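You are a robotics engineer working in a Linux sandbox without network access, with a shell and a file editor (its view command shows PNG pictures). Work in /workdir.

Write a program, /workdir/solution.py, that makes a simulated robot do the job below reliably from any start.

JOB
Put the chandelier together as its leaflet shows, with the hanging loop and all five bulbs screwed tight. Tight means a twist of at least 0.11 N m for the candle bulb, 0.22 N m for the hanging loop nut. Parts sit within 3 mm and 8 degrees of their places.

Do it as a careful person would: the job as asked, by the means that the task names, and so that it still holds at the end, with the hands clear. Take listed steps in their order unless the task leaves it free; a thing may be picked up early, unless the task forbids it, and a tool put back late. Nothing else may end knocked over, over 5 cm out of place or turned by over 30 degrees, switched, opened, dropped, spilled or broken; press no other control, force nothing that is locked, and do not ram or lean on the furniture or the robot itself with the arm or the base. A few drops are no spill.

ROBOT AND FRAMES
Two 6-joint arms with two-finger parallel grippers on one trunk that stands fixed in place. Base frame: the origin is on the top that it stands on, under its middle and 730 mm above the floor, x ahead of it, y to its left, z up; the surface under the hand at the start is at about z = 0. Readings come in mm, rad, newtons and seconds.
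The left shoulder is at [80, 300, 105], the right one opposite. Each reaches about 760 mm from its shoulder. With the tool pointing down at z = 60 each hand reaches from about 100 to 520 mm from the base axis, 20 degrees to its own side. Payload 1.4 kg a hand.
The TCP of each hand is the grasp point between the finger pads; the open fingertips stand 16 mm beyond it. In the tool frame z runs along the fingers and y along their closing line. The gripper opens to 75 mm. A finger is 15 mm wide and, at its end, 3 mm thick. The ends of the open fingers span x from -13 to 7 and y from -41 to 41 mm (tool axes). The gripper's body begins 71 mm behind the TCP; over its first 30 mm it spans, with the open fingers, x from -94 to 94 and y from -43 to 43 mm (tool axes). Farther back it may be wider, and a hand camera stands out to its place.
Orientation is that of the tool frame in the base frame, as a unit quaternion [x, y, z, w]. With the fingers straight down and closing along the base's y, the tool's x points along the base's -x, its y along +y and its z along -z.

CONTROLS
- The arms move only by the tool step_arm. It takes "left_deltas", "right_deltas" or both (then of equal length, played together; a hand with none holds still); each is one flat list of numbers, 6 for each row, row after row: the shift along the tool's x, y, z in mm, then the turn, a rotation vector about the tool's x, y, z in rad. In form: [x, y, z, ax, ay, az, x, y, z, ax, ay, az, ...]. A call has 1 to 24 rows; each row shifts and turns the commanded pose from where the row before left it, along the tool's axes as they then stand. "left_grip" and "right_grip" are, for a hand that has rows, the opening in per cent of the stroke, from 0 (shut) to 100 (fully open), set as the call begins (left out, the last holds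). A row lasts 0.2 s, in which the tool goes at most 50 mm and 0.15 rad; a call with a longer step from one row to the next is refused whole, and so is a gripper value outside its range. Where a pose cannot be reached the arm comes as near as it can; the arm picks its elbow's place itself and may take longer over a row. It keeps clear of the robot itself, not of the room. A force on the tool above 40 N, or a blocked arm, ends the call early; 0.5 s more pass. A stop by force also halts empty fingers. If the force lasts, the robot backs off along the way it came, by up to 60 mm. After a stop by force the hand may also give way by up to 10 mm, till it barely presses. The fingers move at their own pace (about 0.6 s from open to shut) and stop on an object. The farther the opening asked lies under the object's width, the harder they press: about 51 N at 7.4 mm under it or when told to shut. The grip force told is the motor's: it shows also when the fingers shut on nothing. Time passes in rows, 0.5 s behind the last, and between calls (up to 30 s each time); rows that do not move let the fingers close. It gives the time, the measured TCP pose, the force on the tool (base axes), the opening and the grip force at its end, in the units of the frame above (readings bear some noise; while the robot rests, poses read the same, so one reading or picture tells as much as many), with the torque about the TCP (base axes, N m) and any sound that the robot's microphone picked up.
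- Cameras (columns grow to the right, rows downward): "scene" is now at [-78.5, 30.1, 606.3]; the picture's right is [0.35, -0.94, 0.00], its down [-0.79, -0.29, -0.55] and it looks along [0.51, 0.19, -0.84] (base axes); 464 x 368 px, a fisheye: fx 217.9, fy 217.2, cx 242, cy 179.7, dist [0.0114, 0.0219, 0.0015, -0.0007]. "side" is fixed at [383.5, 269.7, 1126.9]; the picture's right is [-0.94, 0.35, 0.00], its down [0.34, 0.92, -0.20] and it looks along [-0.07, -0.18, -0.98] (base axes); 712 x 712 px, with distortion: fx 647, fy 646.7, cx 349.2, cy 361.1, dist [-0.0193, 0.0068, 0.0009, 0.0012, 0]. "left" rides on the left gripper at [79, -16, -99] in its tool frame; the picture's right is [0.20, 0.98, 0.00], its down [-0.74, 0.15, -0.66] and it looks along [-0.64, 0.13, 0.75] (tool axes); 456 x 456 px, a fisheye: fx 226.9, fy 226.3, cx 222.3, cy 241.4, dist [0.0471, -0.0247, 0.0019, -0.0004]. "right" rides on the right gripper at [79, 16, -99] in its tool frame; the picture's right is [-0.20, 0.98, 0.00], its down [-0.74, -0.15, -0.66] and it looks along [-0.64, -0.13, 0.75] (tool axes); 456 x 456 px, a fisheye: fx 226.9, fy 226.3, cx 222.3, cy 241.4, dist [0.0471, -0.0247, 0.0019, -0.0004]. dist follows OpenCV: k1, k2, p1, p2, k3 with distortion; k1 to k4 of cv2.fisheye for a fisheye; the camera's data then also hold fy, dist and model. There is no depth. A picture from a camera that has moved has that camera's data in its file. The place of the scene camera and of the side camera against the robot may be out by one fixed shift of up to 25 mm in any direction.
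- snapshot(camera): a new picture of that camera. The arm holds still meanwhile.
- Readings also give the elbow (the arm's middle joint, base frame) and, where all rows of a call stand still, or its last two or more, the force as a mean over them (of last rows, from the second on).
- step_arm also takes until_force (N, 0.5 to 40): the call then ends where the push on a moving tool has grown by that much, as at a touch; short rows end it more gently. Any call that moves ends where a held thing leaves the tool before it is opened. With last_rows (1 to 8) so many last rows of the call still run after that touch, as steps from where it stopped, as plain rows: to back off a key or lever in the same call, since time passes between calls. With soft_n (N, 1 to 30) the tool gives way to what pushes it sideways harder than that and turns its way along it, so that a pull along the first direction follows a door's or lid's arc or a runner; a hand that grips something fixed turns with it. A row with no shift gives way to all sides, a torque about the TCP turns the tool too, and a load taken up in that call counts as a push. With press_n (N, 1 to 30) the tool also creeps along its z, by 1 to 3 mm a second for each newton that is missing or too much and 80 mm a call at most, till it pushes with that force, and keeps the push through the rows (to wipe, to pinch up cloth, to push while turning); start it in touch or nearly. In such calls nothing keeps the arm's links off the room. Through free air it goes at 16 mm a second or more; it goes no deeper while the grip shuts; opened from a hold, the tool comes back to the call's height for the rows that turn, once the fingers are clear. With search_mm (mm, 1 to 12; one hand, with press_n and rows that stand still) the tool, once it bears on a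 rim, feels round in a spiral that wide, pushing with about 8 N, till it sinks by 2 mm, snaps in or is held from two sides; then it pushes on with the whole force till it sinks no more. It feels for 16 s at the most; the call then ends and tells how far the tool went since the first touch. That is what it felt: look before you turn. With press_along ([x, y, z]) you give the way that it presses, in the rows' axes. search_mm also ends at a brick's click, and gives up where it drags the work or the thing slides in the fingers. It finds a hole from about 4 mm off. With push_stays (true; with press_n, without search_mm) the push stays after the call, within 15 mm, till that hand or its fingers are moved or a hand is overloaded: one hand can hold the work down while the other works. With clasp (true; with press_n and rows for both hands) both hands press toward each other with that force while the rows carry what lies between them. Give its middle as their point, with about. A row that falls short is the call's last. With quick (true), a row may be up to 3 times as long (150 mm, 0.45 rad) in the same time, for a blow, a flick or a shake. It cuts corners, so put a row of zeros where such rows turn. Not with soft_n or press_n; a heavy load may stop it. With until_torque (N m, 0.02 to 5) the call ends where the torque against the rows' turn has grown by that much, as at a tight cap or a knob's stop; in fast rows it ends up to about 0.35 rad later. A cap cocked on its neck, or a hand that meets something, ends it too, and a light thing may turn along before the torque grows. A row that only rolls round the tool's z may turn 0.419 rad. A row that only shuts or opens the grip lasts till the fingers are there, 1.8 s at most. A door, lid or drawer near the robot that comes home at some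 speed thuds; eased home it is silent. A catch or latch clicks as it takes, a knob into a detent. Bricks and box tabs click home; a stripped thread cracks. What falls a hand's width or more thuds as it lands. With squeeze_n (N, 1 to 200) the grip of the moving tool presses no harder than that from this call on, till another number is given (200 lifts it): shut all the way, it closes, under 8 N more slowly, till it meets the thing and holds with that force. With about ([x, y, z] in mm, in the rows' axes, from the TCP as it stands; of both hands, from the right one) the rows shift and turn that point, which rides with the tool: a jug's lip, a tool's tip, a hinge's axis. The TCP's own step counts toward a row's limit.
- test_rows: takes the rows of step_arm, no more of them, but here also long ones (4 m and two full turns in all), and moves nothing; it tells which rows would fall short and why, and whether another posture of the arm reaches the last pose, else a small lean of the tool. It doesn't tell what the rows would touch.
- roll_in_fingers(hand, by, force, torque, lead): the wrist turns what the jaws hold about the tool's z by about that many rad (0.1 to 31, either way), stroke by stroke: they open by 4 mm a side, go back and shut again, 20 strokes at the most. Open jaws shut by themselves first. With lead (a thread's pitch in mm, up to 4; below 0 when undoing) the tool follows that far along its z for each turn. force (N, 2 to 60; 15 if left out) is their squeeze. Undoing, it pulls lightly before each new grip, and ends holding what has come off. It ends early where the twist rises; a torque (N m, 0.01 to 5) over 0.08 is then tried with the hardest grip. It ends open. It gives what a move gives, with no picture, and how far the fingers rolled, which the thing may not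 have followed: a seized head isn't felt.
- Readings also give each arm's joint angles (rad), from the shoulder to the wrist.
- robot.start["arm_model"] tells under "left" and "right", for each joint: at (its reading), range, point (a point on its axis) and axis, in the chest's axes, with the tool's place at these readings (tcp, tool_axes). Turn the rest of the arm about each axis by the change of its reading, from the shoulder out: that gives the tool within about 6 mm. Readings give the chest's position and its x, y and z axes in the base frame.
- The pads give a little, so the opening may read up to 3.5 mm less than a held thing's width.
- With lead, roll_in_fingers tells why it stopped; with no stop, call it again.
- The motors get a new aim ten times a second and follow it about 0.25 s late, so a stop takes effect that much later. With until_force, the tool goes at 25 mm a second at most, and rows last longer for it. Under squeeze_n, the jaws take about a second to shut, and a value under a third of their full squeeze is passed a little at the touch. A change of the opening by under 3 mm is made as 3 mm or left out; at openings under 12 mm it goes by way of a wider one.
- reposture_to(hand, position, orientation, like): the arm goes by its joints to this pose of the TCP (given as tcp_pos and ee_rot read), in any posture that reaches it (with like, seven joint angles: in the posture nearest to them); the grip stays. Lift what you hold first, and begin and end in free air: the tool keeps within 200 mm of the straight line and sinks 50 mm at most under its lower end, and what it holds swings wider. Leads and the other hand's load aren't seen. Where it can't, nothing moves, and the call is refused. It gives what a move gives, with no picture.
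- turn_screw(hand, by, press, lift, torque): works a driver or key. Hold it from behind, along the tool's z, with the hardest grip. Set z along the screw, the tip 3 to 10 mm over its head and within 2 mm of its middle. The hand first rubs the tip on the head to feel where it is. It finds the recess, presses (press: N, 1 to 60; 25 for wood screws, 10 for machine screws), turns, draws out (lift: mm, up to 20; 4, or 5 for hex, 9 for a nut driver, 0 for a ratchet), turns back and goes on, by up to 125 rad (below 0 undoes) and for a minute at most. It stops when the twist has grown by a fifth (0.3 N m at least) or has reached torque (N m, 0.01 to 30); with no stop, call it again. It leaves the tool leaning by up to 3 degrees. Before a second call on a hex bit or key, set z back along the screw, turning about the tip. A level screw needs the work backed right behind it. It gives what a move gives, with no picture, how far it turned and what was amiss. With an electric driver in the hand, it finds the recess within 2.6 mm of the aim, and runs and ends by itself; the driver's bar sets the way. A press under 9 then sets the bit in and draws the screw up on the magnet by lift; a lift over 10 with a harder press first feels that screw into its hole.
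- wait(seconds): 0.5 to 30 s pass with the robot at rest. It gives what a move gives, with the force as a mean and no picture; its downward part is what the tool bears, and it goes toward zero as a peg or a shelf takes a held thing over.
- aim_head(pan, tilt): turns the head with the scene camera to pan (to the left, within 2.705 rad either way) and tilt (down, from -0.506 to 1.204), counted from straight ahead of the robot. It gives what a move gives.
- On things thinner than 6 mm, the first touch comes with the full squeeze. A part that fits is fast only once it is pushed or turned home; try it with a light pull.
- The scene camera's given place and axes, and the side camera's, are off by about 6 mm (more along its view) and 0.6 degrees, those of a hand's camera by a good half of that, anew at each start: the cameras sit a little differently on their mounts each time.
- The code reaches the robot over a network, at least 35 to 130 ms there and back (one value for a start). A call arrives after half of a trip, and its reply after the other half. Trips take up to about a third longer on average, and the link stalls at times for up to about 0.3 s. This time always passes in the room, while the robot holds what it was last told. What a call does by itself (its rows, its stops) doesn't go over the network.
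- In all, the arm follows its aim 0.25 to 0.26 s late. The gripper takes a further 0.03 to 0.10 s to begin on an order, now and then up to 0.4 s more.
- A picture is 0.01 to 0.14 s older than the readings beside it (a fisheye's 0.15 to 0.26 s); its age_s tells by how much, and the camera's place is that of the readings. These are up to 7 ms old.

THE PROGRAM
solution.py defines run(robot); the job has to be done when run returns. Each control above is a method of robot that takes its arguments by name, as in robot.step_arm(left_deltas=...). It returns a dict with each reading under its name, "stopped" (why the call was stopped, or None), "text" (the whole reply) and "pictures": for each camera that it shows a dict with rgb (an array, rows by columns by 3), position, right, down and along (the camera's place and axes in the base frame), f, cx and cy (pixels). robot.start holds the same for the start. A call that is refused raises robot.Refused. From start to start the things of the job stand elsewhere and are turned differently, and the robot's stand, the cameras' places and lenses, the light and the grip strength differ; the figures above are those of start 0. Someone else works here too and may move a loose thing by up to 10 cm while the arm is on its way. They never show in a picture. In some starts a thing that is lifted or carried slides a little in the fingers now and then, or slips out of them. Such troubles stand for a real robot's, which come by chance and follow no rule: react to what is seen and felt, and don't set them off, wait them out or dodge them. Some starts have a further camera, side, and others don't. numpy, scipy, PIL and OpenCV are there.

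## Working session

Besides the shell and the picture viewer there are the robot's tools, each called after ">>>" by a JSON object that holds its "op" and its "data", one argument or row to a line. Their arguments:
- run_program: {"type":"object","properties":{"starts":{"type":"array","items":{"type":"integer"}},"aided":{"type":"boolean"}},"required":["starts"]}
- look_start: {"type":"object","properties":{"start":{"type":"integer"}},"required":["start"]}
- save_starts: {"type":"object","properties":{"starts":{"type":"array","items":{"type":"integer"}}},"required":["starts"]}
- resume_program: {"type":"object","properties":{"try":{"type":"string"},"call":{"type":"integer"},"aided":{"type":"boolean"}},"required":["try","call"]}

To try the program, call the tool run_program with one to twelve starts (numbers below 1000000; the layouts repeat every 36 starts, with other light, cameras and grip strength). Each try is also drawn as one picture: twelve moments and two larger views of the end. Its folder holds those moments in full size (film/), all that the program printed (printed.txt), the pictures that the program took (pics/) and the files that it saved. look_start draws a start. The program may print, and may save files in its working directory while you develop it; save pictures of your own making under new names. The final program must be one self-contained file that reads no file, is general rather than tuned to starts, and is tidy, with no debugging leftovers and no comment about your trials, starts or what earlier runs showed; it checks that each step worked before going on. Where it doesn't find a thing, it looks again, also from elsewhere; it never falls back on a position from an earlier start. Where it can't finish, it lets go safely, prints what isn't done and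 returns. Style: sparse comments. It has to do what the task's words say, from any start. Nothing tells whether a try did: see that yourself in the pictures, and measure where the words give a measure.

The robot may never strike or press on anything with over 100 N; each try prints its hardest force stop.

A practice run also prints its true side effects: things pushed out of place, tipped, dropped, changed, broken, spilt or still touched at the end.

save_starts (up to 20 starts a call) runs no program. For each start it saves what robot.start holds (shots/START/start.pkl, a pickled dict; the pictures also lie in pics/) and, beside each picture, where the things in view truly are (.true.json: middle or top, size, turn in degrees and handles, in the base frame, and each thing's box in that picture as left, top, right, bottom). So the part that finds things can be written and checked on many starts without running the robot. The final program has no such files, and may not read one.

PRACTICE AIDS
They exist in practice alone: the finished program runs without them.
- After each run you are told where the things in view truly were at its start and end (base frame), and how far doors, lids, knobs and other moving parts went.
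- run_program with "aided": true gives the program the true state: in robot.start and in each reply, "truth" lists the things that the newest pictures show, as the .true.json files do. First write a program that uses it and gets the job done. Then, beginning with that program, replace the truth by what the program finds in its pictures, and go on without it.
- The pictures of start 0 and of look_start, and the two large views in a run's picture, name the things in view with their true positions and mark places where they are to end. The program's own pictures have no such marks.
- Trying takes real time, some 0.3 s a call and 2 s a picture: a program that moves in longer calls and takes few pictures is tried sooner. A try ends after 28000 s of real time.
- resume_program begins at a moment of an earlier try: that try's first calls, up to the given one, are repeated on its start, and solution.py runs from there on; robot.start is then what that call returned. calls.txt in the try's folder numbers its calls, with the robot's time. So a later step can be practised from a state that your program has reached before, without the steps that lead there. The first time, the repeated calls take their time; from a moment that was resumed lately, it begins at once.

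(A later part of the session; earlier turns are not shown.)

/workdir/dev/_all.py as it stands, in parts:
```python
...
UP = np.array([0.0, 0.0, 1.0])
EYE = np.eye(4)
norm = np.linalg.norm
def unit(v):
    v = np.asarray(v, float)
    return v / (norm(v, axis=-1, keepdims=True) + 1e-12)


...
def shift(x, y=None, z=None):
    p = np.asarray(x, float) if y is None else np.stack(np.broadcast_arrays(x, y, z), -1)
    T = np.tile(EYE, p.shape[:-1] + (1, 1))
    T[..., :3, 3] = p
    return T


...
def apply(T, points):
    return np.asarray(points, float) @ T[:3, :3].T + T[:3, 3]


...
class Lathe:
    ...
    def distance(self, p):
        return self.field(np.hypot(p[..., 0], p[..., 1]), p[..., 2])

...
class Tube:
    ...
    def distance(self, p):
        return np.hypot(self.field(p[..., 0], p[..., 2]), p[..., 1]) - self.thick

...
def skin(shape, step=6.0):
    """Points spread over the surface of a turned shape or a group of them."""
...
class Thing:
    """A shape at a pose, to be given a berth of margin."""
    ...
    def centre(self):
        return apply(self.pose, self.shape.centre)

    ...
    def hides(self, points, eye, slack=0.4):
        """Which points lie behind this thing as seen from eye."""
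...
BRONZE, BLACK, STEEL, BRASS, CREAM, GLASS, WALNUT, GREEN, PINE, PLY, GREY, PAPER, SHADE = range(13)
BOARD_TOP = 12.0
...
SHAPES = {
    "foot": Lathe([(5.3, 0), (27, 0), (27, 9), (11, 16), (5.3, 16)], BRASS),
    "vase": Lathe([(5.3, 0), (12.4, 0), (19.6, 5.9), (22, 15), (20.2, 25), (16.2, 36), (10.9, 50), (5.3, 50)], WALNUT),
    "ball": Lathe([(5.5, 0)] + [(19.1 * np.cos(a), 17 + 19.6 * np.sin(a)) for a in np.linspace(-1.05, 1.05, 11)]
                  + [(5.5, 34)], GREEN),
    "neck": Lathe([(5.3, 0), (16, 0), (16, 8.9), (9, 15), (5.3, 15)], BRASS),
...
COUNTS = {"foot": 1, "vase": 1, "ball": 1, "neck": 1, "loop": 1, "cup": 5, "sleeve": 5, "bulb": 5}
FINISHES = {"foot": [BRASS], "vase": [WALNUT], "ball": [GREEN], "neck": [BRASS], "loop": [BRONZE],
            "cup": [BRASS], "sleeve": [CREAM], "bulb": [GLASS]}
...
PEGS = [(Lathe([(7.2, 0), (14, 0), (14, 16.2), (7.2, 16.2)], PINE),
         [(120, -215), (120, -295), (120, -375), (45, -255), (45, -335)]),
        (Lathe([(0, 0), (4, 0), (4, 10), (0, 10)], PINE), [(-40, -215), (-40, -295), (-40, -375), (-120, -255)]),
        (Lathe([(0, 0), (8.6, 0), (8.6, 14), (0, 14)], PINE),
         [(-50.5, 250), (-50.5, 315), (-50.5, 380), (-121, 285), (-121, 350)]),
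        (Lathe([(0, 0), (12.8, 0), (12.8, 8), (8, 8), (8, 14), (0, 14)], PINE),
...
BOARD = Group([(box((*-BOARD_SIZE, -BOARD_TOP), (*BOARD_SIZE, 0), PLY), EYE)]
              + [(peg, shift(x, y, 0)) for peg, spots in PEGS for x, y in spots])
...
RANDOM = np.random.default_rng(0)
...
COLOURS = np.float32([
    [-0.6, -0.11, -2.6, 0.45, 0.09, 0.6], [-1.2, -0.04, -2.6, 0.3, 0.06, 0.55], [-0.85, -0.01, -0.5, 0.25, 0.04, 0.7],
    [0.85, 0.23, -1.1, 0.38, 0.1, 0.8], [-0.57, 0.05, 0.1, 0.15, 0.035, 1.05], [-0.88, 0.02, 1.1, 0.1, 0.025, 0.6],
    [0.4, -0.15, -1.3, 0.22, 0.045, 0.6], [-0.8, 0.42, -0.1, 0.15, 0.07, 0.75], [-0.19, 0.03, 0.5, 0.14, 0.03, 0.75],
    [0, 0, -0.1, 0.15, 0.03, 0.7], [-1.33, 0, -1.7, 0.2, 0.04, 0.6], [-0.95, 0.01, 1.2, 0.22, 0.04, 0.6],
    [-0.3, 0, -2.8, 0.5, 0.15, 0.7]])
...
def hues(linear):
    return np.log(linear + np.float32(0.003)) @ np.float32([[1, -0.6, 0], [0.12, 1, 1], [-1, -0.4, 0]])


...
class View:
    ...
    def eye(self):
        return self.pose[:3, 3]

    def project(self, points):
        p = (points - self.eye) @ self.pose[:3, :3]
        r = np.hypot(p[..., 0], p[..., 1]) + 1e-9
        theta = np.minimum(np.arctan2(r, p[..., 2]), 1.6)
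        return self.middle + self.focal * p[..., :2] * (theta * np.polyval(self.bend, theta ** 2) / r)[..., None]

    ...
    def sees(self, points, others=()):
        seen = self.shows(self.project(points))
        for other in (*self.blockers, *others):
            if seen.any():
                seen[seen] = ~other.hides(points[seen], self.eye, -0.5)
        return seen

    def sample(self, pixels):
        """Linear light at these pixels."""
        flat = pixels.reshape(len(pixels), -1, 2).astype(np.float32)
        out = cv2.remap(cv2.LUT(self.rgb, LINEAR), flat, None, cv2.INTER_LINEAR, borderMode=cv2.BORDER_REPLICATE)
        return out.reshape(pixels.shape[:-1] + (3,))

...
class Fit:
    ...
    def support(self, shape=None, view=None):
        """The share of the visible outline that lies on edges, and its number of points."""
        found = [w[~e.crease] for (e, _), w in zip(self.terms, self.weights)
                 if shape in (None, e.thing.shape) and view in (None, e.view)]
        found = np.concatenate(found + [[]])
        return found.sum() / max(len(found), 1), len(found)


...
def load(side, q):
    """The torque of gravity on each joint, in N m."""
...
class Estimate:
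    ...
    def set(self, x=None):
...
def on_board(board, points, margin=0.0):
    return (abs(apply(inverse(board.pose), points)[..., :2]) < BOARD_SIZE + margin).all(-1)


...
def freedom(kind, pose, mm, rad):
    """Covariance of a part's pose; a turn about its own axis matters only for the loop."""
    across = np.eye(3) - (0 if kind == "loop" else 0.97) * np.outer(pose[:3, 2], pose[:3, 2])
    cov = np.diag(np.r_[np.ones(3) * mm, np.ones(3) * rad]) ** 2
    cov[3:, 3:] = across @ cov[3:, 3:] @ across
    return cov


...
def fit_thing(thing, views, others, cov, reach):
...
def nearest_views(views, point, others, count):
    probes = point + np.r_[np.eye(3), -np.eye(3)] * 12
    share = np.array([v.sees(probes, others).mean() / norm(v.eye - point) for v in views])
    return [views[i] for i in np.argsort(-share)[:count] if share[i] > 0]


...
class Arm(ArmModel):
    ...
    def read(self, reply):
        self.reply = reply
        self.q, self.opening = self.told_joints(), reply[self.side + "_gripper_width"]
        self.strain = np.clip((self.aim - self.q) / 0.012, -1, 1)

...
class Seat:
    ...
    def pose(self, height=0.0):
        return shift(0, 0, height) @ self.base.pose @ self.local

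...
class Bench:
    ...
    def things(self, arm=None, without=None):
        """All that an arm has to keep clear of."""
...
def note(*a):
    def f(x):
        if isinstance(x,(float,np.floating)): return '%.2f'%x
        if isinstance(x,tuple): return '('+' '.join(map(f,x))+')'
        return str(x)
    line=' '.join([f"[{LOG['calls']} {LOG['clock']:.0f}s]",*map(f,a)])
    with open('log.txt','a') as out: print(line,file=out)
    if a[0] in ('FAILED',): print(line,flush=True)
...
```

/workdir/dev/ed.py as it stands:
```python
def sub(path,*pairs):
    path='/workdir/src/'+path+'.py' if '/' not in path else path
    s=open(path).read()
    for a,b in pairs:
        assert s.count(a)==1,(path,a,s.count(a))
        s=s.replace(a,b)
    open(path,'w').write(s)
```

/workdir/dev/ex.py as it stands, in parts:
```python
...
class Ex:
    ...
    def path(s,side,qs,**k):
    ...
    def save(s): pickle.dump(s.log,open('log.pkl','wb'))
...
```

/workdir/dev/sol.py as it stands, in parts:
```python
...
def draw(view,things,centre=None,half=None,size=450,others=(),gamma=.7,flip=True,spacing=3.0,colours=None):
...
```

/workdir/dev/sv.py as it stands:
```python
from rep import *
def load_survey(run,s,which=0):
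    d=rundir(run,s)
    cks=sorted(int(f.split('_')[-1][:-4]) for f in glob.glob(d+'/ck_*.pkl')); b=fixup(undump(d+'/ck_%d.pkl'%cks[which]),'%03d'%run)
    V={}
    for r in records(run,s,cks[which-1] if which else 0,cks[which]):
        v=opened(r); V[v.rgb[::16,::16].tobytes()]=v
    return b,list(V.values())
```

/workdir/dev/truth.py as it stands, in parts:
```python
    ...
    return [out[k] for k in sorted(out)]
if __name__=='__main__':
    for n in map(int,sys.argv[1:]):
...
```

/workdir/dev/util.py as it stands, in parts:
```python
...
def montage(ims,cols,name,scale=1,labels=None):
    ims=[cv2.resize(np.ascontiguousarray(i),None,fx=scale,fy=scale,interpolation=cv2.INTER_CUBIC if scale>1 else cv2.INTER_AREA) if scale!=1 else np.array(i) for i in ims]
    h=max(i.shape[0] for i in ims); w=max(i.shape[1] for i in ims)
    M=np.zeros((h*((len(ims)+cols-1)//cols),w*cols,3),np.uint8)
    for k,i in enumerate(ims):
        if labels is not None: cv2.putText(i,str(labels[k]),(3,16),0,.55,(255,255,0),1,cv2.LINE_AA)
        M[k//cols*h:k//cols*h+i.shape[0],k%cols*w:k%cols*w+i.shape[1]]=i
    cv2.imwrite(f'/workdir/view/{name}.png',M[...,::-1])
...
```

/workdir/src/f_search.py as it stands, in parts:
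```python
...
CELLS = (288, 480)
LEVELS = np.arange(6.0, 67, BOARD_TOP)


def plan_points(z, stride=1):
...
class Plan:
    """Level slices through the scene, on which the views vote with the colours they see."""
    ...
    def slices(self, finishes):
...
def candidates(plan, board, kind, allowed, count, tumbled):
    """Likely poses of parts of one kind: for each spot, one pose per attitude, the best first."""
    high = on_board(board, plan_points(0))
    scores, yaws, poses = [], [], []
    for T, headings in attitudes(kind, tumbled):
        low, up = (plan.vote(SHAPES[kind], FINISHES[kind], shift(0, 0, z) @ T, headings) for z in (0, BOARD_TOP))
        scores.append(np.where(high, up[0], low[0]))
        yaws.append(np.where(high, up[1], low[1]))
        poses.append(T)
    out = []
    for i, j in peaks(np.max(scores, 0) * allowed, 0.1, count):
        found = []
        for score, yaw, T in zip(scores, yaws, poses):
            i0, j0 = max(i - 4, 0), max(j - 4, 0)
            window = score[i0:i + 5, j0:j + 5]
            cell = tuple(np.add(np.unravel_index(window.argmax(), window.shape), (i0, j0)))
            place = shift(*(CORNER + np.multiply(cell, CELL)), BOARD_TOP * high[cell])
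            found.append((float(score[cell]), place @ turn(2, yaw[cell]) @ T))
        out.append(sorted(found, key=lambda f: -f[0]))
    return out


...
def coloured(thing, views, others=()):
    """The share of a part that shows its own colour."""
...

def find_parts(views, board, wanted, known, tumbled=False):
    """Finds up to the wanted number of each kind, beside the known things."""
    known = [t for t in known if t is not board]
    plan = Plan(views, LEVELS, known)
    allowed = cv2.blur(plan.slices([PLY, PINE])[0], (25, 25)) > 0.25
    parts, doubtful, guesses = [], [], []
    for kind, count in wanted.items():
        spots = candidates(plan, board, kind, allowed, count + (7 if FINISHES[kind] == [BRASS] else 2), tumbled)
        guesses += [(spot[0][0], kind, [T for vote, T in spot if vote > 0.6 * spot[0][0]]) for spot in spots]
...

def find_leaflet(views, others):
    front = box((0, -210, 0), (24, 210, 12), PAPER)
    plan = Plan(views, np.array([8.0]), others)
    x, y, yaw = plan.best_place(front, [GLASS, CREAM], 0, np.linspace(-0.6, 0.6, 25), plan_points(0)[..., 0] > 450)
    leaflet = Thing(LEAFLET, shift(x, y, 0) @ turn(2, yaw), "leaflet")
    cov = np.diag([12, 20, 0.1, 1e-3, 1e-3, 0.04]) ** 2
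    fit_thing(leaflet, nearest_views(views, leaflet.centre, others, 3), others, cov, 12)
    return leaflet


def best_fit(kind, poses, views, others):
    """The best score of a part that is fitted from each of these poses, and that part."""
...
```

View /workdir/view/a.png

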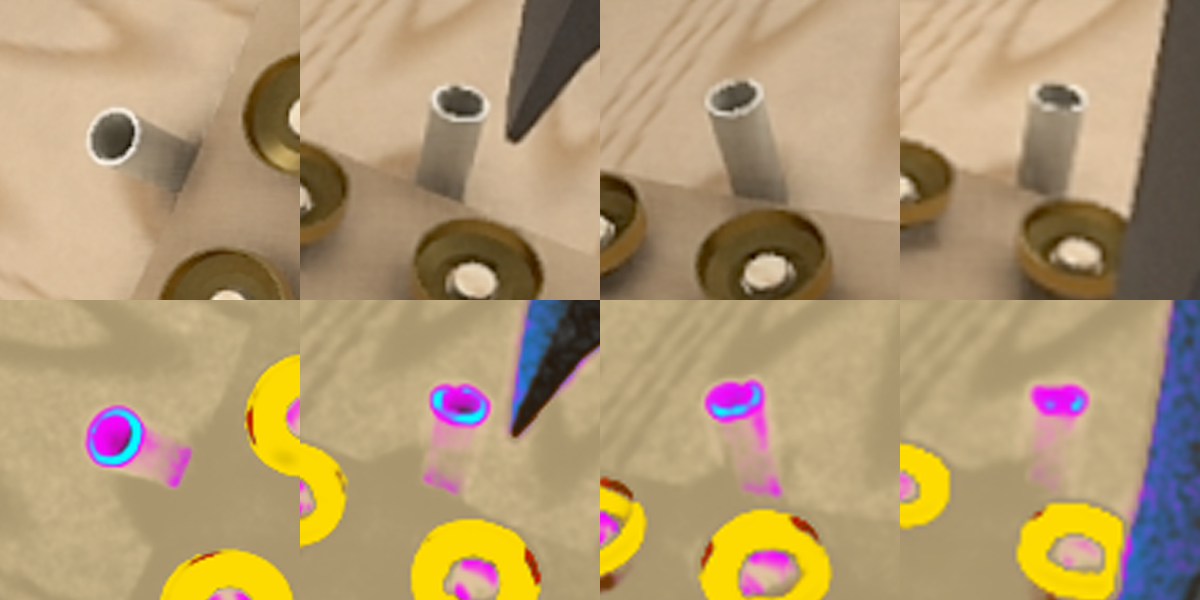

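```bash
cd /workdir; cat dev/plot.py; cat > dev/t58.py <<'E'
# colour samples per finish from the recorded views
from sv import *
def samples(v,t,others,step=2.5):
    out=[]
    members=[(t.shape,EYE)] if not isinstance(t.shape,Group) else [(s,T) for s,T,_ in t.shape.members]
    for s,T in members:
        P=apply(t.pose@T,skin(s,4.0)); P=P[RANDOM.permutation(len(P))[:150]]
        P=P[v.sees(P,[o for o in others if o is not t])]
        if not len(P): continue
        P=P[~t.hides(P,v.eye)]
        if not len(P): continue
        px=norm(t.centre-v.eye)/227; ray=unit(P-v.eye); u=unit(np.cross(ray,UP+0.01)); w=np.cross(ray,u); ok=np.ones(len(P),bool)
        for d in (u,-u,w,-w): ok&=t.hides(P+d*1.8*px+ray*60,v.eye,0.4)
        P=P[ok]
        if len(P): out.append(np.c_[hues(v.sample(v.project(P)))-v.wood,np.full(len(P),s.finish)])
    return out
if __name__=='__main__':
  D=[]
  for s in range(2,14):
    b,views=load_survey(19,s); others=[b.frame,*b.furniture,*b.loose,*b.est.jig]
    for p in b.loose:
        for v in nearest_views(views,p.centre,others[:2],3):
            D+=[np.c_[a,np.full(len(a),list(SHAPES).index(p.kind)),np.full(len(a),s)] for a in samples(v,p,others)]
    for v in views:
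        P=np.c_[RANDOM.uniform(150,650,500),RANDOM.uniform(-450,500,500),np.zeros(500)]; P[:,1]+=b.board.pose[1,3]
        P=P[on_board(b.board,P,(90,40))&(norm(P-v.eye,axis=1)<450)]; hi=on_board(b.board,P); P[hi,2]=12
        ok=v.sees(P,others[:-20])
        for d in np.r_[np.eye(3)[:2],-np.eye(3)[:2]]: ok&=v.sees(P+6*d,others[:-20])
        if ok.any(): D.append(np.c_[hues(v.sample(v.project(P[ok])))-v.wood,np.full(ok.sum(),PLY),10+hi[ok],np.full(ok.sum(),s)])
  np.save('/workdir/dev/colours.npy',np.vstack(D))
E
time python3 dev/t58.py
cat > dev/t59.py <<'E'
from sol import *
D=np.load(sys.argv[1] if len(sys.argv)>1 else '/workdir/dev/colours.npy'); names=list(SHAPES)+['','','table','board']
ims=[];lab=[]
for k in (0,3,5,1,2,4,6,7,10,11):
    d=D[D[:,4]==k]
    for ax in (1,2):
        lo,hi=((-.5,.8) if ax==1 else (-4.5,2.5))
        H=np.histogram2d(d[:,ax],d[:,0],bins=(100,150),range=((lo,hi),(-1.6,1.9)))[0][::-1]
        im=np.dstack([(255*np.log1p(H)/np.log1p(H.max()+1e-9)).astype(np.uint8)]*3); im=cv2.resize(im,None,fx=2,fy=2,interpolation=0)
        for f in set(d[:,3].astype(int))|{PLY}:
            c=COLOURS[f]; cv2.ellipse(im,(int((c[0]+1.6)/3.5*300),int((hi-c[ax])/(hi-lo)*200)),(int(2*c[3]/3.5*300),int(2*c[3+ax]/(hi-lo)*200)),0,0,360,(255,0,0) if f!=PLY else (0,120,255),1)
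        ims.append(im); lab.append(names[k]+' '+'wtl'[ax])
montage(ims,4,'a',labels=lab)
E
python3 dev/t59.py
```

```text
import numpy as np,cv2
COL=[(220,0,0),(0,140,0),(0,0,220),(200,130,0),(150,0,150),(0,150,150)]
def panel(series,title='',w=300,h=260):
    im=np.full((h,w,3),255,np.uint8); xs=np.concatenate([s[0] for s in series]); ys=np.concatenate([s[1] for s in series])
    x0,x1,y0,y1=xs.min(),xs.max()+1e-9,ys.min(),ys.max()+1e-9
    for k,(x,y) in enumerate(series):
        p=np.c_[(np.array(x)-x0)/(x1-x0)*(w-20)+10,h-18-(np.array(y)-y0)/(y1-y0)*(h-40)].astype(np.int32)
        cv2.polylines(im,[p],False,COL[k%6],1,cv2.LINE_AA)
        for u in p: cv2.circle(im,tuple(map(int,u)),2,COL[k%6],-1)
    cv2.putText(im,f'{title} y {y0:.3g}..{y1:.3g}',(3,13),0,.45,(0,0,0),1); cv2.putText(im,f'x {x0:.3g}..{x1:.3g}',(3,h-3),0,.4,(0,0,0),1); cv2.rectangle(im,(0,0),(w-1,h-1),(150,150,150))
    return im
real	0m21.126s
user	0m21.025s
sys	0m0.193s
```

View /workdir/view/a.png

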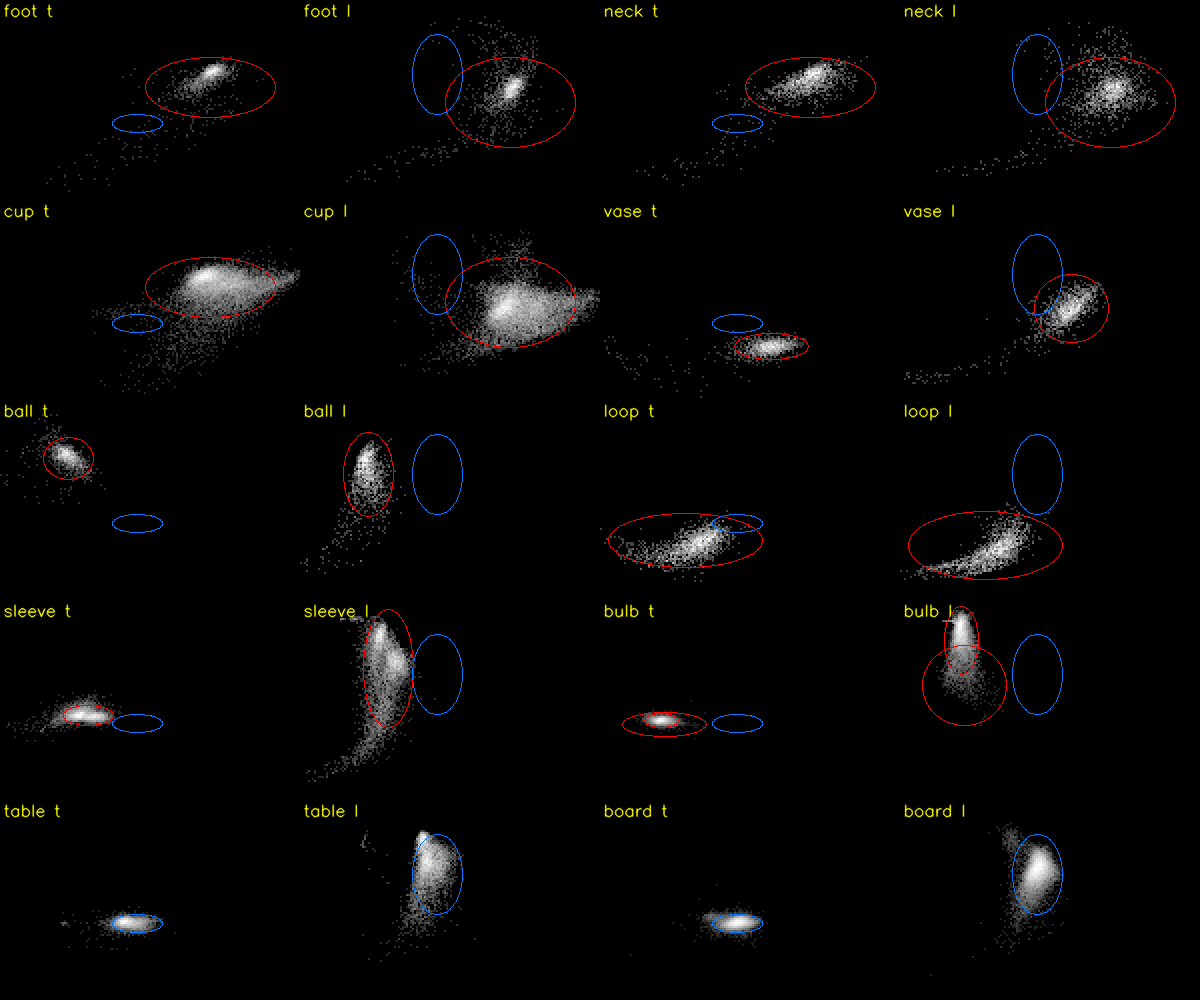

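```bash
cd /workdir; rm -rf src_old; cp -r src src_old; python3 - <<'E'
import sys; sys.path.insert(0,'dev')
from ed import sub
sub('d_vision',("[-0.57, 0.05, 0.1, 0.15, 0.035, 1.05]","[-0.54, 0.05, 0.1, 0.16, 0.03, 1.0]"),("[0, 0, -0.1, 0.15, 0.03, 0.7]","[0, 0, -0.1, 0.135, 0.03, 0.7]"))
s=open('src/f_search.py').read()
a=s.index('def find_parts('); b=s.index('def find_leaflet(')
s=s[:a]+'''def is_apart(part, things):
    return all(norm(t.centre - part.centre) > 20 and t.distance(part.centre) > 4 for t in things)


def find_parts(views, board, wanted, known, tumbled, least):
    """Finds up to the wanted number of each kind, beside the known things. Also gives the guesses that fell short."""
    plan = Plan(views, LEVELS, known)
    allowed = cv2.blur(plan.slices([PLY, PINE])[0], (25, 25)) > 0.25
    parts, doubtful, guesses = [], [], []
    for kind, count in wanted.items():
        spots = candidates(plan, board, kind, allowed, count + (7 if FINISHES[kind] == [BRASS] else 3), tumbled)
        guesses += [(spot[0][0], kind, [T for vote, T in spot if vote > 0.5 * spot[0][0]]) for spot in spots]

    def is_wanted(part):
        return sum(t.kind == part.kind for t in parts) < wanted[part.kind] and is_apart(part, known + parts)

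    for x, y in PEGS[3][1]:
        cup = Thing(SHAPES["cup"], board.pose @ shift(x, y, 8), "cup")
        if is_wanted(cup) and coloured(cup, nearest_views(views, cup.centre, known, 4), known) > 0.6:
            parts.append(cup)
    for vote, kind, poses in sorted(guesses, key=lambda g: -g[0]):
        part, others = Thing(SHAPES[kind], poses[0], kind), known + parts
        if not is_wanted(part) or not (near := nearest_views(views, part.centre, others, 4)):
            continue
        sight = unit((part.centre - np.mean([view.eye for view in near], 0)) * [1, 1, 0])
        score, part = best_fit(kind, poses, near, others)
        if score < SURE:
            score, part = best_fit(kind, [part.pose] + [shift(d * sight) @ T for d in (-24, -12, 12) for T in poses], near, others)
        note("guess", kind, vote, score, part.centre)
        if score > least and is_wanted(part):
            parts.append(part)
        else:
            doubtful.append((score + vote / 2, part))
    return parts, [part for _, part in sorted(doubtful, key=lambda d: -d[0]) if is_wanted(part)]


'''+s[b:]
s=s.replace("LEVELS = np.arange(6.0, 67, BOARD_TOP)\n","LEVELS = np.arange(6.0, 67, BOARD_TOP)\nSURE, LIKELY = 0.45, 0.25\n").replace("* allowed, 0.1, count)","* allowed, 0.06, count)")
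open('src/f_search.py','w').write(s)
E
cat > dev/t60.py <<'E'
from sv import *
import sol
N=[]
sol.note=lambda *a:N.append(a)
run=int(sys.argv[1])
for s in map(int,sys.argv[2:]):
    b,views=load_survey(run,s); views=views[:24]; known=[b.frame,*b.furniture]; N.clear()
    t=time.time(); parts,doubt=find_parts(views,b.board,Counter(COUNTS),known,False,SURE)
    cups=[coloured(c,nearest_views(views,c.centre,known,4),known) for x,y in PEGS[3][1] for c in [Thing(SHAPES["cup"], b.board.pose @ shift(x, y, 8), "cup")]]
    print(s,'%.0fs'%(time.time()-t),'missing',dict(Counter(COUNTS)-Counter(p.kind for p in parts)),'cups',np.array(cups),' '.join('%s %.2f/%.2f'%(n[1][:2],n[2],n[3]) for n in N if n[3]>SURE))
    for p in doubt: n=[n for n in N if norm(n[4]-p.centre)<1e-6][0]; print('    ',p.kind,p.centre.round(),'%.2f/%.2f'%n[2:4],[o.kind for o in b.loose if norm(o.centre-p.centre)<15])
E
(python3 dev/t60.py 19 2 3 4 5 6 7 > /tmp/a.txt 2>&1 &) ; python3 dev/t60.py 19 8 9 10 11 12 13; sleep 5; cat /tmp/a.txt
```

```text
8 17s missing {'cup': 2, 'sleeve': 1} cups [0.62 0.65 0.54 0.6  0.62] bu 0.66/0.64 va 0.66/0.55 bu 0.62/0.64 ba 0.61/0.69 bu 0.61/0.72 ne 0.61/0.54 bu 0.60/0.68 bu 0.56/0.77 fo 0.52/0.55 lo 0.50/0.45 sl 0.45/0.53 sl 0.40/0.61 sl 0.33/0.46 sl 0.24/0.47
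     cup [485. 179.  28.] 0.43/0.40 ['cup']
     cup [482.  94.  28.] 0.44/0.39 ['cup']
     sleeve [314.  48.  41.] 0.30/0.43 ['sleeve']
     cup [515. 103.   4.] 0.09/0.10 []
     cup [499. 132.  18.] 0.10/0.09 []
     cup [442. 183.  21.] 0.11/0.06 []
     cup [463. 104.  16.] 0.10/0.06 []
     cup [495. 226.  27.] 0.10/0.06 []
     cup [443. 273.  18.] 0.11/0.04 []
9 22s missing {'neck': 1, 'cup': 3, 'sleeve': 1} cups [0.59 0.61 0.54 0.56 0.55] bu 0.68/0.72 ba 0.66/0.53 va 0.57/0.59 bu 0.55/0.74 bu 0.55/0.78 bu 0.53/0.74 lo 0.51/0.47 fo 0.50/0.52 sl 0.46/0.58 cu 0.41/0.46 sl 0.37/0.68 sl 0.36/0.57 sl 0.33/0.53 bu 0.25/0.47
     neck [ 318. -336.   14.] 0.61/0.45 ['neck']
     cup [476. 477.  27.] 0.46/0.40 ['cup']
     cup [479. 392.  27.] 0.38/0.42 ['cup']
     cup [393. 389.  27.] 0.36/0.40 ['cup']
     neck [499. 486.  25.] 0.21/0.27 []
     sleeve [541. 430.  29.] 0.15/0.29 []
     sleeve [540. 430.  30.] 0.10/0.30 []
     neck [500. 406.  24.] 0.20/0.22 []
     neck [405. 496.  19.] 0.23/0.20 []
     cup [487. 441.  22.] 0.11/0.08 []
     sleeve [810. 654.  12.] 0.08/0.08 []
     cup [ 307. -331.    6.] 0.12/0.06 ['neck']
     cup [ 329. -348.   13.] 0.11/0.06 []
     cup [433. 483.  24.] 0.11/0.06 []
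     cup [458. 347.  25.] 0.10/0.04 []
     cup [505. 302.   6.] 0.10/0.00 []
10 17s missing {'loop': 1, 'sleeve': 1} cups [0.67 0.7  0.63 0.63 0.61] ba 0.74/0.67 bu 0.62/0.76 ne 0.60/0.55 va 0.60/0.52 fo 0.57/0.48 bu 0.55/0.72 bu 0.54/0.76 bu 0.53/0.63 bu 0.50/0.54 sl 0.38/0.51 sl 0.37/0.59 sl 0.34/0.57 sl 0.30/0.46
     loop [ 554. -345.    9.] 0.45/0.19 []
     sleeve [559. 395.  13.] 0.23/0.25 ['sleeve']
     loop [313.  -2.  35.] 0.19/0.12 []
     loop [ 189. -313.   14.] 0.15/0.10 []
     sleeve [ 600. -169.   13.] 0.09/0.12 []
     loop [391. 140.  33.] 0.14/0.04 []
     sleeve [562. 419.  14.] 0.12/0.04 []
11 17s missing {'cup': 2} cups [0.65 0.66 0.5  0.59 0.61] ba 0.69/0.49 bu 0.65/0.76 bu 0.63/0.76 va 0.58/0.52 bu 0.56/0.62 bu 0.56/0.62 ne 0.55/0.51 bu 0.52/0.72 lo 0.50/0.56 fo 0.49/0.52 sl 0.38/0.56 sl 0.36/0.63 sl 0.35/0.58 sl 0.35/0.55 sl 0.26/0.47
     cup [481. 289.  27.] 0.41/0.42 ['cup']
     cup [482. 203.  27.] 0.34/0.36 ['cup']
     cup [504. 280.   5.] 0.10/0.15 []
     cup [497. 243.  16.] 0.10/0.08 []
     cup [457. 288.  14.] 0.10/0.06 []
     cup [476. 331.  20.] 0.10/0.05 []
     cup [383. 331.  26.] 0.09/0.04 []
     cup [432. 369.  21.] 0.10/0.03 []
12 21s missing {'loop': 1, 'cup': 3} cups [0.64 0.61 0.59 0.56 0.59] bu 0.65/0.60 va 0.64/0.52 ba 0.60/0.53 ne 0.60/0.52 fo 0.58/0.49 bu 0.55/0.74 bu 0.53/0.71 bu 0.52/0.52 bu 0.52/0.72 sl 0.51/0.68 sl 0.43/0.69 sl 0.43/0.61 sl 0.37/0.61 sl 0.28/0.51
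     cup [491. 382.  27.] 0.41/0.44 ['cup']
     cup [491. 297.  27.] 0.42/0.43 ['cup']
     cup [490. 468.  27.] 0.46/0.41 ['cup']
     loop [ 365. -282.   22.] 0.38/0.40 ['loop']
     loop [309.  35.  35.] 0.21/0.11 []
     cup [516. 290.   6.] 0.10/0.16 []
     loop [307.  51.  34.] 0.19/0.06 []
     loop [406. 189.  37.] 0.16/0.07 []
     cup [505. 340.  16.] 0.10/0.08 []
     cup [500. 432.  19.] 0.11/0.07 []
     cup [458. 478.  21.] 0.10/0.07 []
     cup [447. 375.  21.] 0.10/0.06 []
     cup [408. 433.  24.] 0.10/0.04 []
13 16s missing {'cup': 1, 'sleeve': 1} cups [0.65 0.66 0.56 0.6  0.62] ba 0.60/0.62 bu 0.59/0.60 va 0.58/0.57 fo 0.58/0.46 ne 0.58/0.47 bu 0.58/0.67 bu 0.57/0.78 lo 0.56/0.65 bu 0.56/0.66 bu 0.56/0.73 sl 0.41/0.54 sl 0.30/0.58 sl 0.30/0.53 sl 0.24/0.48
     cup [481. 114.  28.] 0.43/0.40 ['cup']
     sleeve [417.  81.  44.] 0.24/0.41 ['sleeve']
     sleeve [ 414. -428.   43.] 0.09/0.08 []
     cup [495. 153.  20.] 0.11/0.06 []
     cup [427. 209.  23.] 0.11/0.04 []
     cup [435. 291.  18.] 0.11/0.03 []
     cup [505. 288.   3.] 0.10/0.01 []
2 18s missing {'foot': 1, 'ball': 1, 'cup': 2} cups [0.67 0.66 0.59 0.62 0.58] ne 0.67/0.46 bu 0.62/0.68 va 0.60/0.53 bu 0.55/0.79 bu 0.54/0.71 bu 0.54/0.78 bu 0.54/0.68 sl 0.50/0.62 sl 0.45/0.60 lo 0.41/0.45 sl 0.38/0.59 sl 0.34/0.63 sl 0.31/0.50
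     ball [ 596. -308.   17.] 0.64/0.43 ['ball']
     foot [ 149. -231.    8.] 0.65/0.41 ['foot']
     cup [493. 464.  27.] 0.49/0.39 ['cup']
     cup [491. 294.  27.] 0.41/0.42 ['cup']
     cup [ 149. -231.    6.] 0.64/0.23 ['foot']
     foot [493. 294.  31.] 0.37/0.36 ['cup']
     foot [496. 466.  30.] 0.39/0.33 ['cup']
     foot [518. 475.  10.] 0.09/0.25 []
     cup [503. 333.  21.] 0.10/0.07 []
     cup [460. 475.  21.] 0.10/0.06 []
     cup [480. 419.  22.] 0.10/0.04 []
3 20s missing {'foot': 1, 'loop': 1, 'cup': 1} cups [0.67 0.68 0.59 0.64 0.61] ne 0.70/0.48 bu 0.65/0.71 bu 0.63/0.80 bu 0.62/0.80 ba 0.61/0.54 bu 0.58/0.69 va 0.58/0.45 bu 0.54/0.76 sl 0.42/0.68 sl 0.39/0.51 sl 0.38/0.58 sl 0.31/0.54 sl 0.28/0.57
     foot [ 256. -339.   17.] 0.61/0.38 ['foot']
     cup [477. 291.  27.] 0.42/0.45 ['cup']
     loop [ 187. -334.   13.] 0.51/0.38 ['loop']
     cup [ 256. -339.   14.] 0.55/0.28 ['foot']
     foot [482. 293.  27.] 0.37/0.29 ['cup']
     loop [ 170. -318.   18.] 0.21/0.16 []
     loop [281.  41.  33.] 0.19/0.09 []
     cup [503. 296.   4.] 0.10/0.13 []
     loop [283.  42.  31.] 0.18/0.07 []
     cup [449. 474.  22.] 0.10/0.06 []
     cup [492. 426.  20.] 0.10/0.04 []
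     foot [392. 499.  10.] 0.11/0.01 []
4 18s missing {'cup': 1, 'sleeve': 1} cups [0.69 0.65 0.58 0.61 0.61] ba 0.71/0.53 bu 0.66/0.75 bu 0.59/0.78 va 0.58/0.58 ne 0.58/0.55 bu 0.56/0.78 bu 0.55/0.71 bu 0.53/0.54 fo 0.51/0.57 lo 0.44/0.50 sl 0.38/0.58 sl 0.37/0.51 sl 0.33/0.47 sl 0.25/0.51
     cup [492. 311.  28.] 0.38/0.44 ['cup']
     sleeve [580. 360.  13.] 0.22/0.21 ['sleeve']
     sleeve [ 337. -332.   11.] 0.09/0.14 []
     cup [509. 357.  23.] 0.10/0.07 []
     cup [457. 494.  19.] 0.11/0.05 []
     sleeve [255. 544.   9.] 0.16/0.02 []
     cup [494. 448.  22.] 0.10/0.04 []
     cup [439. 385.  21.] 0.10/0.04 []
     cup [417. 514.   4.] 0.09/0.00 []
5 17s missing {'cup': 2} cups [0.66 0.63 0.59 0.61 0.59] bu 0.63/0.64 ba 0.63/0.45 bu 0.62/0.68 ne 0.61/0.46 bu 0.61/0.60 va 0.61/0.50 bu 0.59/0.64 bu 0.54/0.73 fo 0.52/0.45 sl 0.45/0.58 lo 0.44/0.46 sl 0.42/0.63 sl 0.38/0.67 sl 0.37/0.52 sl 0.36/0.57
     cup [478. 317.  27.] 0.43/0.41 ['cup']
     cup [478. 487.  27.] 0.47/0.38 ['cup']
     cup [495. 362.  19.] 0.10/0.06 []
     cup [438. 498.  21.] 0.11/0.05 []
     cup [484. 453.  23.] 0.10/0.04 []
     cup [434. 397.  20.] 0.10/0.04 []
     cup [395. 451.  27.] 0.10/0.03 []
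     cup [406. 518.   1.] 0.11/0.01 []
6 20s missing {'neck': 1, 'cup': 3, 'sleeve': 1} cups [0.61 0.6  0.58 0.57 0.57] va 0.71/0.60 ba 0.65/0.56 bu 0.65/0.71 bu 0.59/0.63 bu 0.56/0.77 bu 0.54/0.75 bu 0.53/0.59 fo 0.51/0.62 lo 0.46/0.56 sl 0.42/0.45 sl 0.40/0.57 sl 0.34/0.63 sl 0.33/0.50
     neck [ 217. -343.   13.] 0.68/0.37 ['neck']
     cup [530. 185.  26.] 0.45/0.38 ['cup']
     cup [532. 271.  27.] 0.43/0.38 ['cup']
     sleeve [320. 230.  41.] 0.31/0.43 ['sleeve']
     cup [534. 356.  27.] 0.43/0.36 ['cup']
     neck [554. 265.  25.] 0.21/0.29 []
     neck [552. 362.  16.] 0.22/0.23 []
     neck [526. 186.  24.] 0.21/0.22 ['cup']
     cup [ 212. -349.    4.] 0.15/0.12 ['neck']
     sleeve [ 402. -506.    9.] 0.13/0.12 []
     sleeve [200. 604.  29.] 0.12/0.09 []
     cup [513. 269.  23.] 0.12/0.09 []
     cup [545. 224.  16.] 0.11/0.09 []
     cup [ 230. -337.    6.] 0.12/0.08 []
     cup [547. 309.  20.] 0.11/0.08 []
     cup [490. 354.  23.] 0.12/0.05 []
7 17s missing {'cup': 1, 'sleeve': 2} cups [0.7  0.63 0.54 0.63 0.63] ba 0.70/0.66 ne 0.68/0.48 va 0.64/0.54 bu 0.63/0.72 bu 0.61/0.65 bu 0.55/0.74 bu 0.55/0.75 bu 0.53/0.63 fo 0.50/0.47 lo 0.45/0.55 sl 0.42/0.65 sl 0.40/0.56 sl 0.25/0.53
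     cup [472. 304.  28.] 0.39/0.41 ['cup']
     sleeve [305. 291.  41.] 0.26/0.43 ['sleeve']
     sleeve [416. 317.  41.] 0.20/0.36 ['sleeve']
     sleeve [802. -88.   7.] 0.12/0.10 []
     cup [497. 300.   4.] 0.10/0.11 []
     cup [421. 465.  25.] 0.11/0.06 []
     cup [428. 389.  25.] 0.10/0.05 []
     cup [458. 429.  24.] 0.10/0.05 []
```

```bash
cd /workdir; python3 - <<'E'
import sys; sys.path.insert(0,'dev')
from ed import sub
sub('f_search',("known, 4), known) > 0.6:","known, 4), known) > 0.42:"),("SURE, LIKELY = 0.45, 0.25","SURE, LIKELY = 0.4, 0.25"),
("""    parts, doubtful, guesses = [], [], []
    for kind, count in wanted.items():""","""    jig = [Thing(shape, board.pose @ T) for shape, T, _ in BOARD.members]
    parts, doubtful, guesses = [], [], []
    for kind, count in wanted.items():"""),
("poses[0], kind), known + parts\n","poses[0], kind), known + parts + jig\n"),
("""        else:
            doubtful.append((score + vote / 2, part))""","""        elif score + vote / 2 > 0.22:
            doubtful.append((score + vote / 2, part))"""))
E
sed -i "s/,'cups',np.array(cups)//" dev/t60.py
(python3 dev/t60.py 19 2 3 4 5 6 7 > /tmp/a.txt 2>&1 &) ; python3 dev/t60.py 19 8 9 10 11 12 13 | cut -c1-70; sleep 5; cat /tmp/a.txt | cut -c1-70
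```

```text
8 12s missing {} bu 0.66/0.64 va 0.66/0.55 bu 0.62/0.64 ba 0.61/0.69 b
9 19s missing {'sleeve': 1} bu 0.68/0.72 ba 0.66/0.53 ne 0.61/0.46 va 
     sleeve [540. 430.  27.] 0.15/0.33 []
     sleeve [540. 430.  30.] 0.10/0.33 []
10 20s missing {'loop': 1, 'sleeve': 1} ba 0.74/0.67 bu 0.62/0.76 ne 0
     loop [ 573. -349.    5.] 0.45/0.30 []
     sleeve [560. 395.  12.] 0.23/0.25 ['sleeve']
     loop [310.  -4.  31.] 0.19/0.13 []
11 15s missing {} ba 0.69/0.48 bu 0.65/0.76 bu 0.63/0.75 va 0.58/0.52 
12 13s missing {} bu 0.65/0.60 va 0.64/0.52 ba 0.60/0.53 ne 0.60/0.52 
13 15s missing {'foot': 1} ba 0.60/0.62 bu 0.59/0.59 va 0.58/0.57 ne 0
     foot [ 226. -512.   10.] 0.58/0.34 ['foot']
```

```bash
cd /workdir; sleep 20; cat /tmp/a.txt | cut -c1-70; cat > dev/t61.py <<'E'
from sv import *
ims=[];lab=[]
for run,s in [(19,10),(19,9)]:
    b,views=load_survey(run,s); views=views[:24]; known=[b.frame,*b.furniture]
    parts,doubt=find_parts(views,b.board,Counter(COUNTS),known,False,SURE)
    o=known+parts+list(b.est.jig)
    for p in doubt[:2 if s==10 else 1]:
        for v in nearest_views(views,p.centre,o,4):
            f=fit_thing(Thing(p.shape,p.pose,p.kind),[v],o,freedom(p.kind,p.pose,.01,.0001),2.5)
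            ims.append(draw(v,[p],p.centre,55,size=300,others=o)); lab.append('%.2f %.2f'%(f.support()[0],coloured(p,[v],o)))
montage(ims,4,'a',labels=lab)
E
python3 dev/t61.py
```

```text
2 14s missing {} ne 0.67/0.46 fo 0.65/0.41 ba 0.64/0.42 bu 0.62/0.68 v
3 22s missing {'foot': 1, 'loop': 1} ne 0.70/0.48 bu 0.65/0.71 bu 0.63
     foot [ 256. -339.   17.] 0.61/0.37 ['foot']
     loop [ 189. -336.    9.] 0.51/0.33 ['loop']
     loop [ 170. -318.   19.] 0.21/0.17 []
4 18s missing {'sleeve': 1} ba 0.71/0.53 bu 0.66/0.75 bu 0.59/0.78 va 
     sleeve [580. 360.  13.] 0.22/0.21 ['sleeve']
5 14s missing {} bu 0.63/0.64 ba 0.63/0.45 bu 0.62/0.68 ne 0.61/0.46 b
6 15s missing {} va 0.71/0.60 ba 0.65/0.56 bu 0.65/0.71 bu 0.59/0.64 b
7 19s missing {'neck': 1, 'sleeve': 1} ba 0.70/0.66 va 0.64/0.54 bu 0.
     neck [ 180. -233.    7.] 0.68/0.36 ['neck']
     sleeve [416. 317.  41.] 0.20/0.36 ['sleeve']
```

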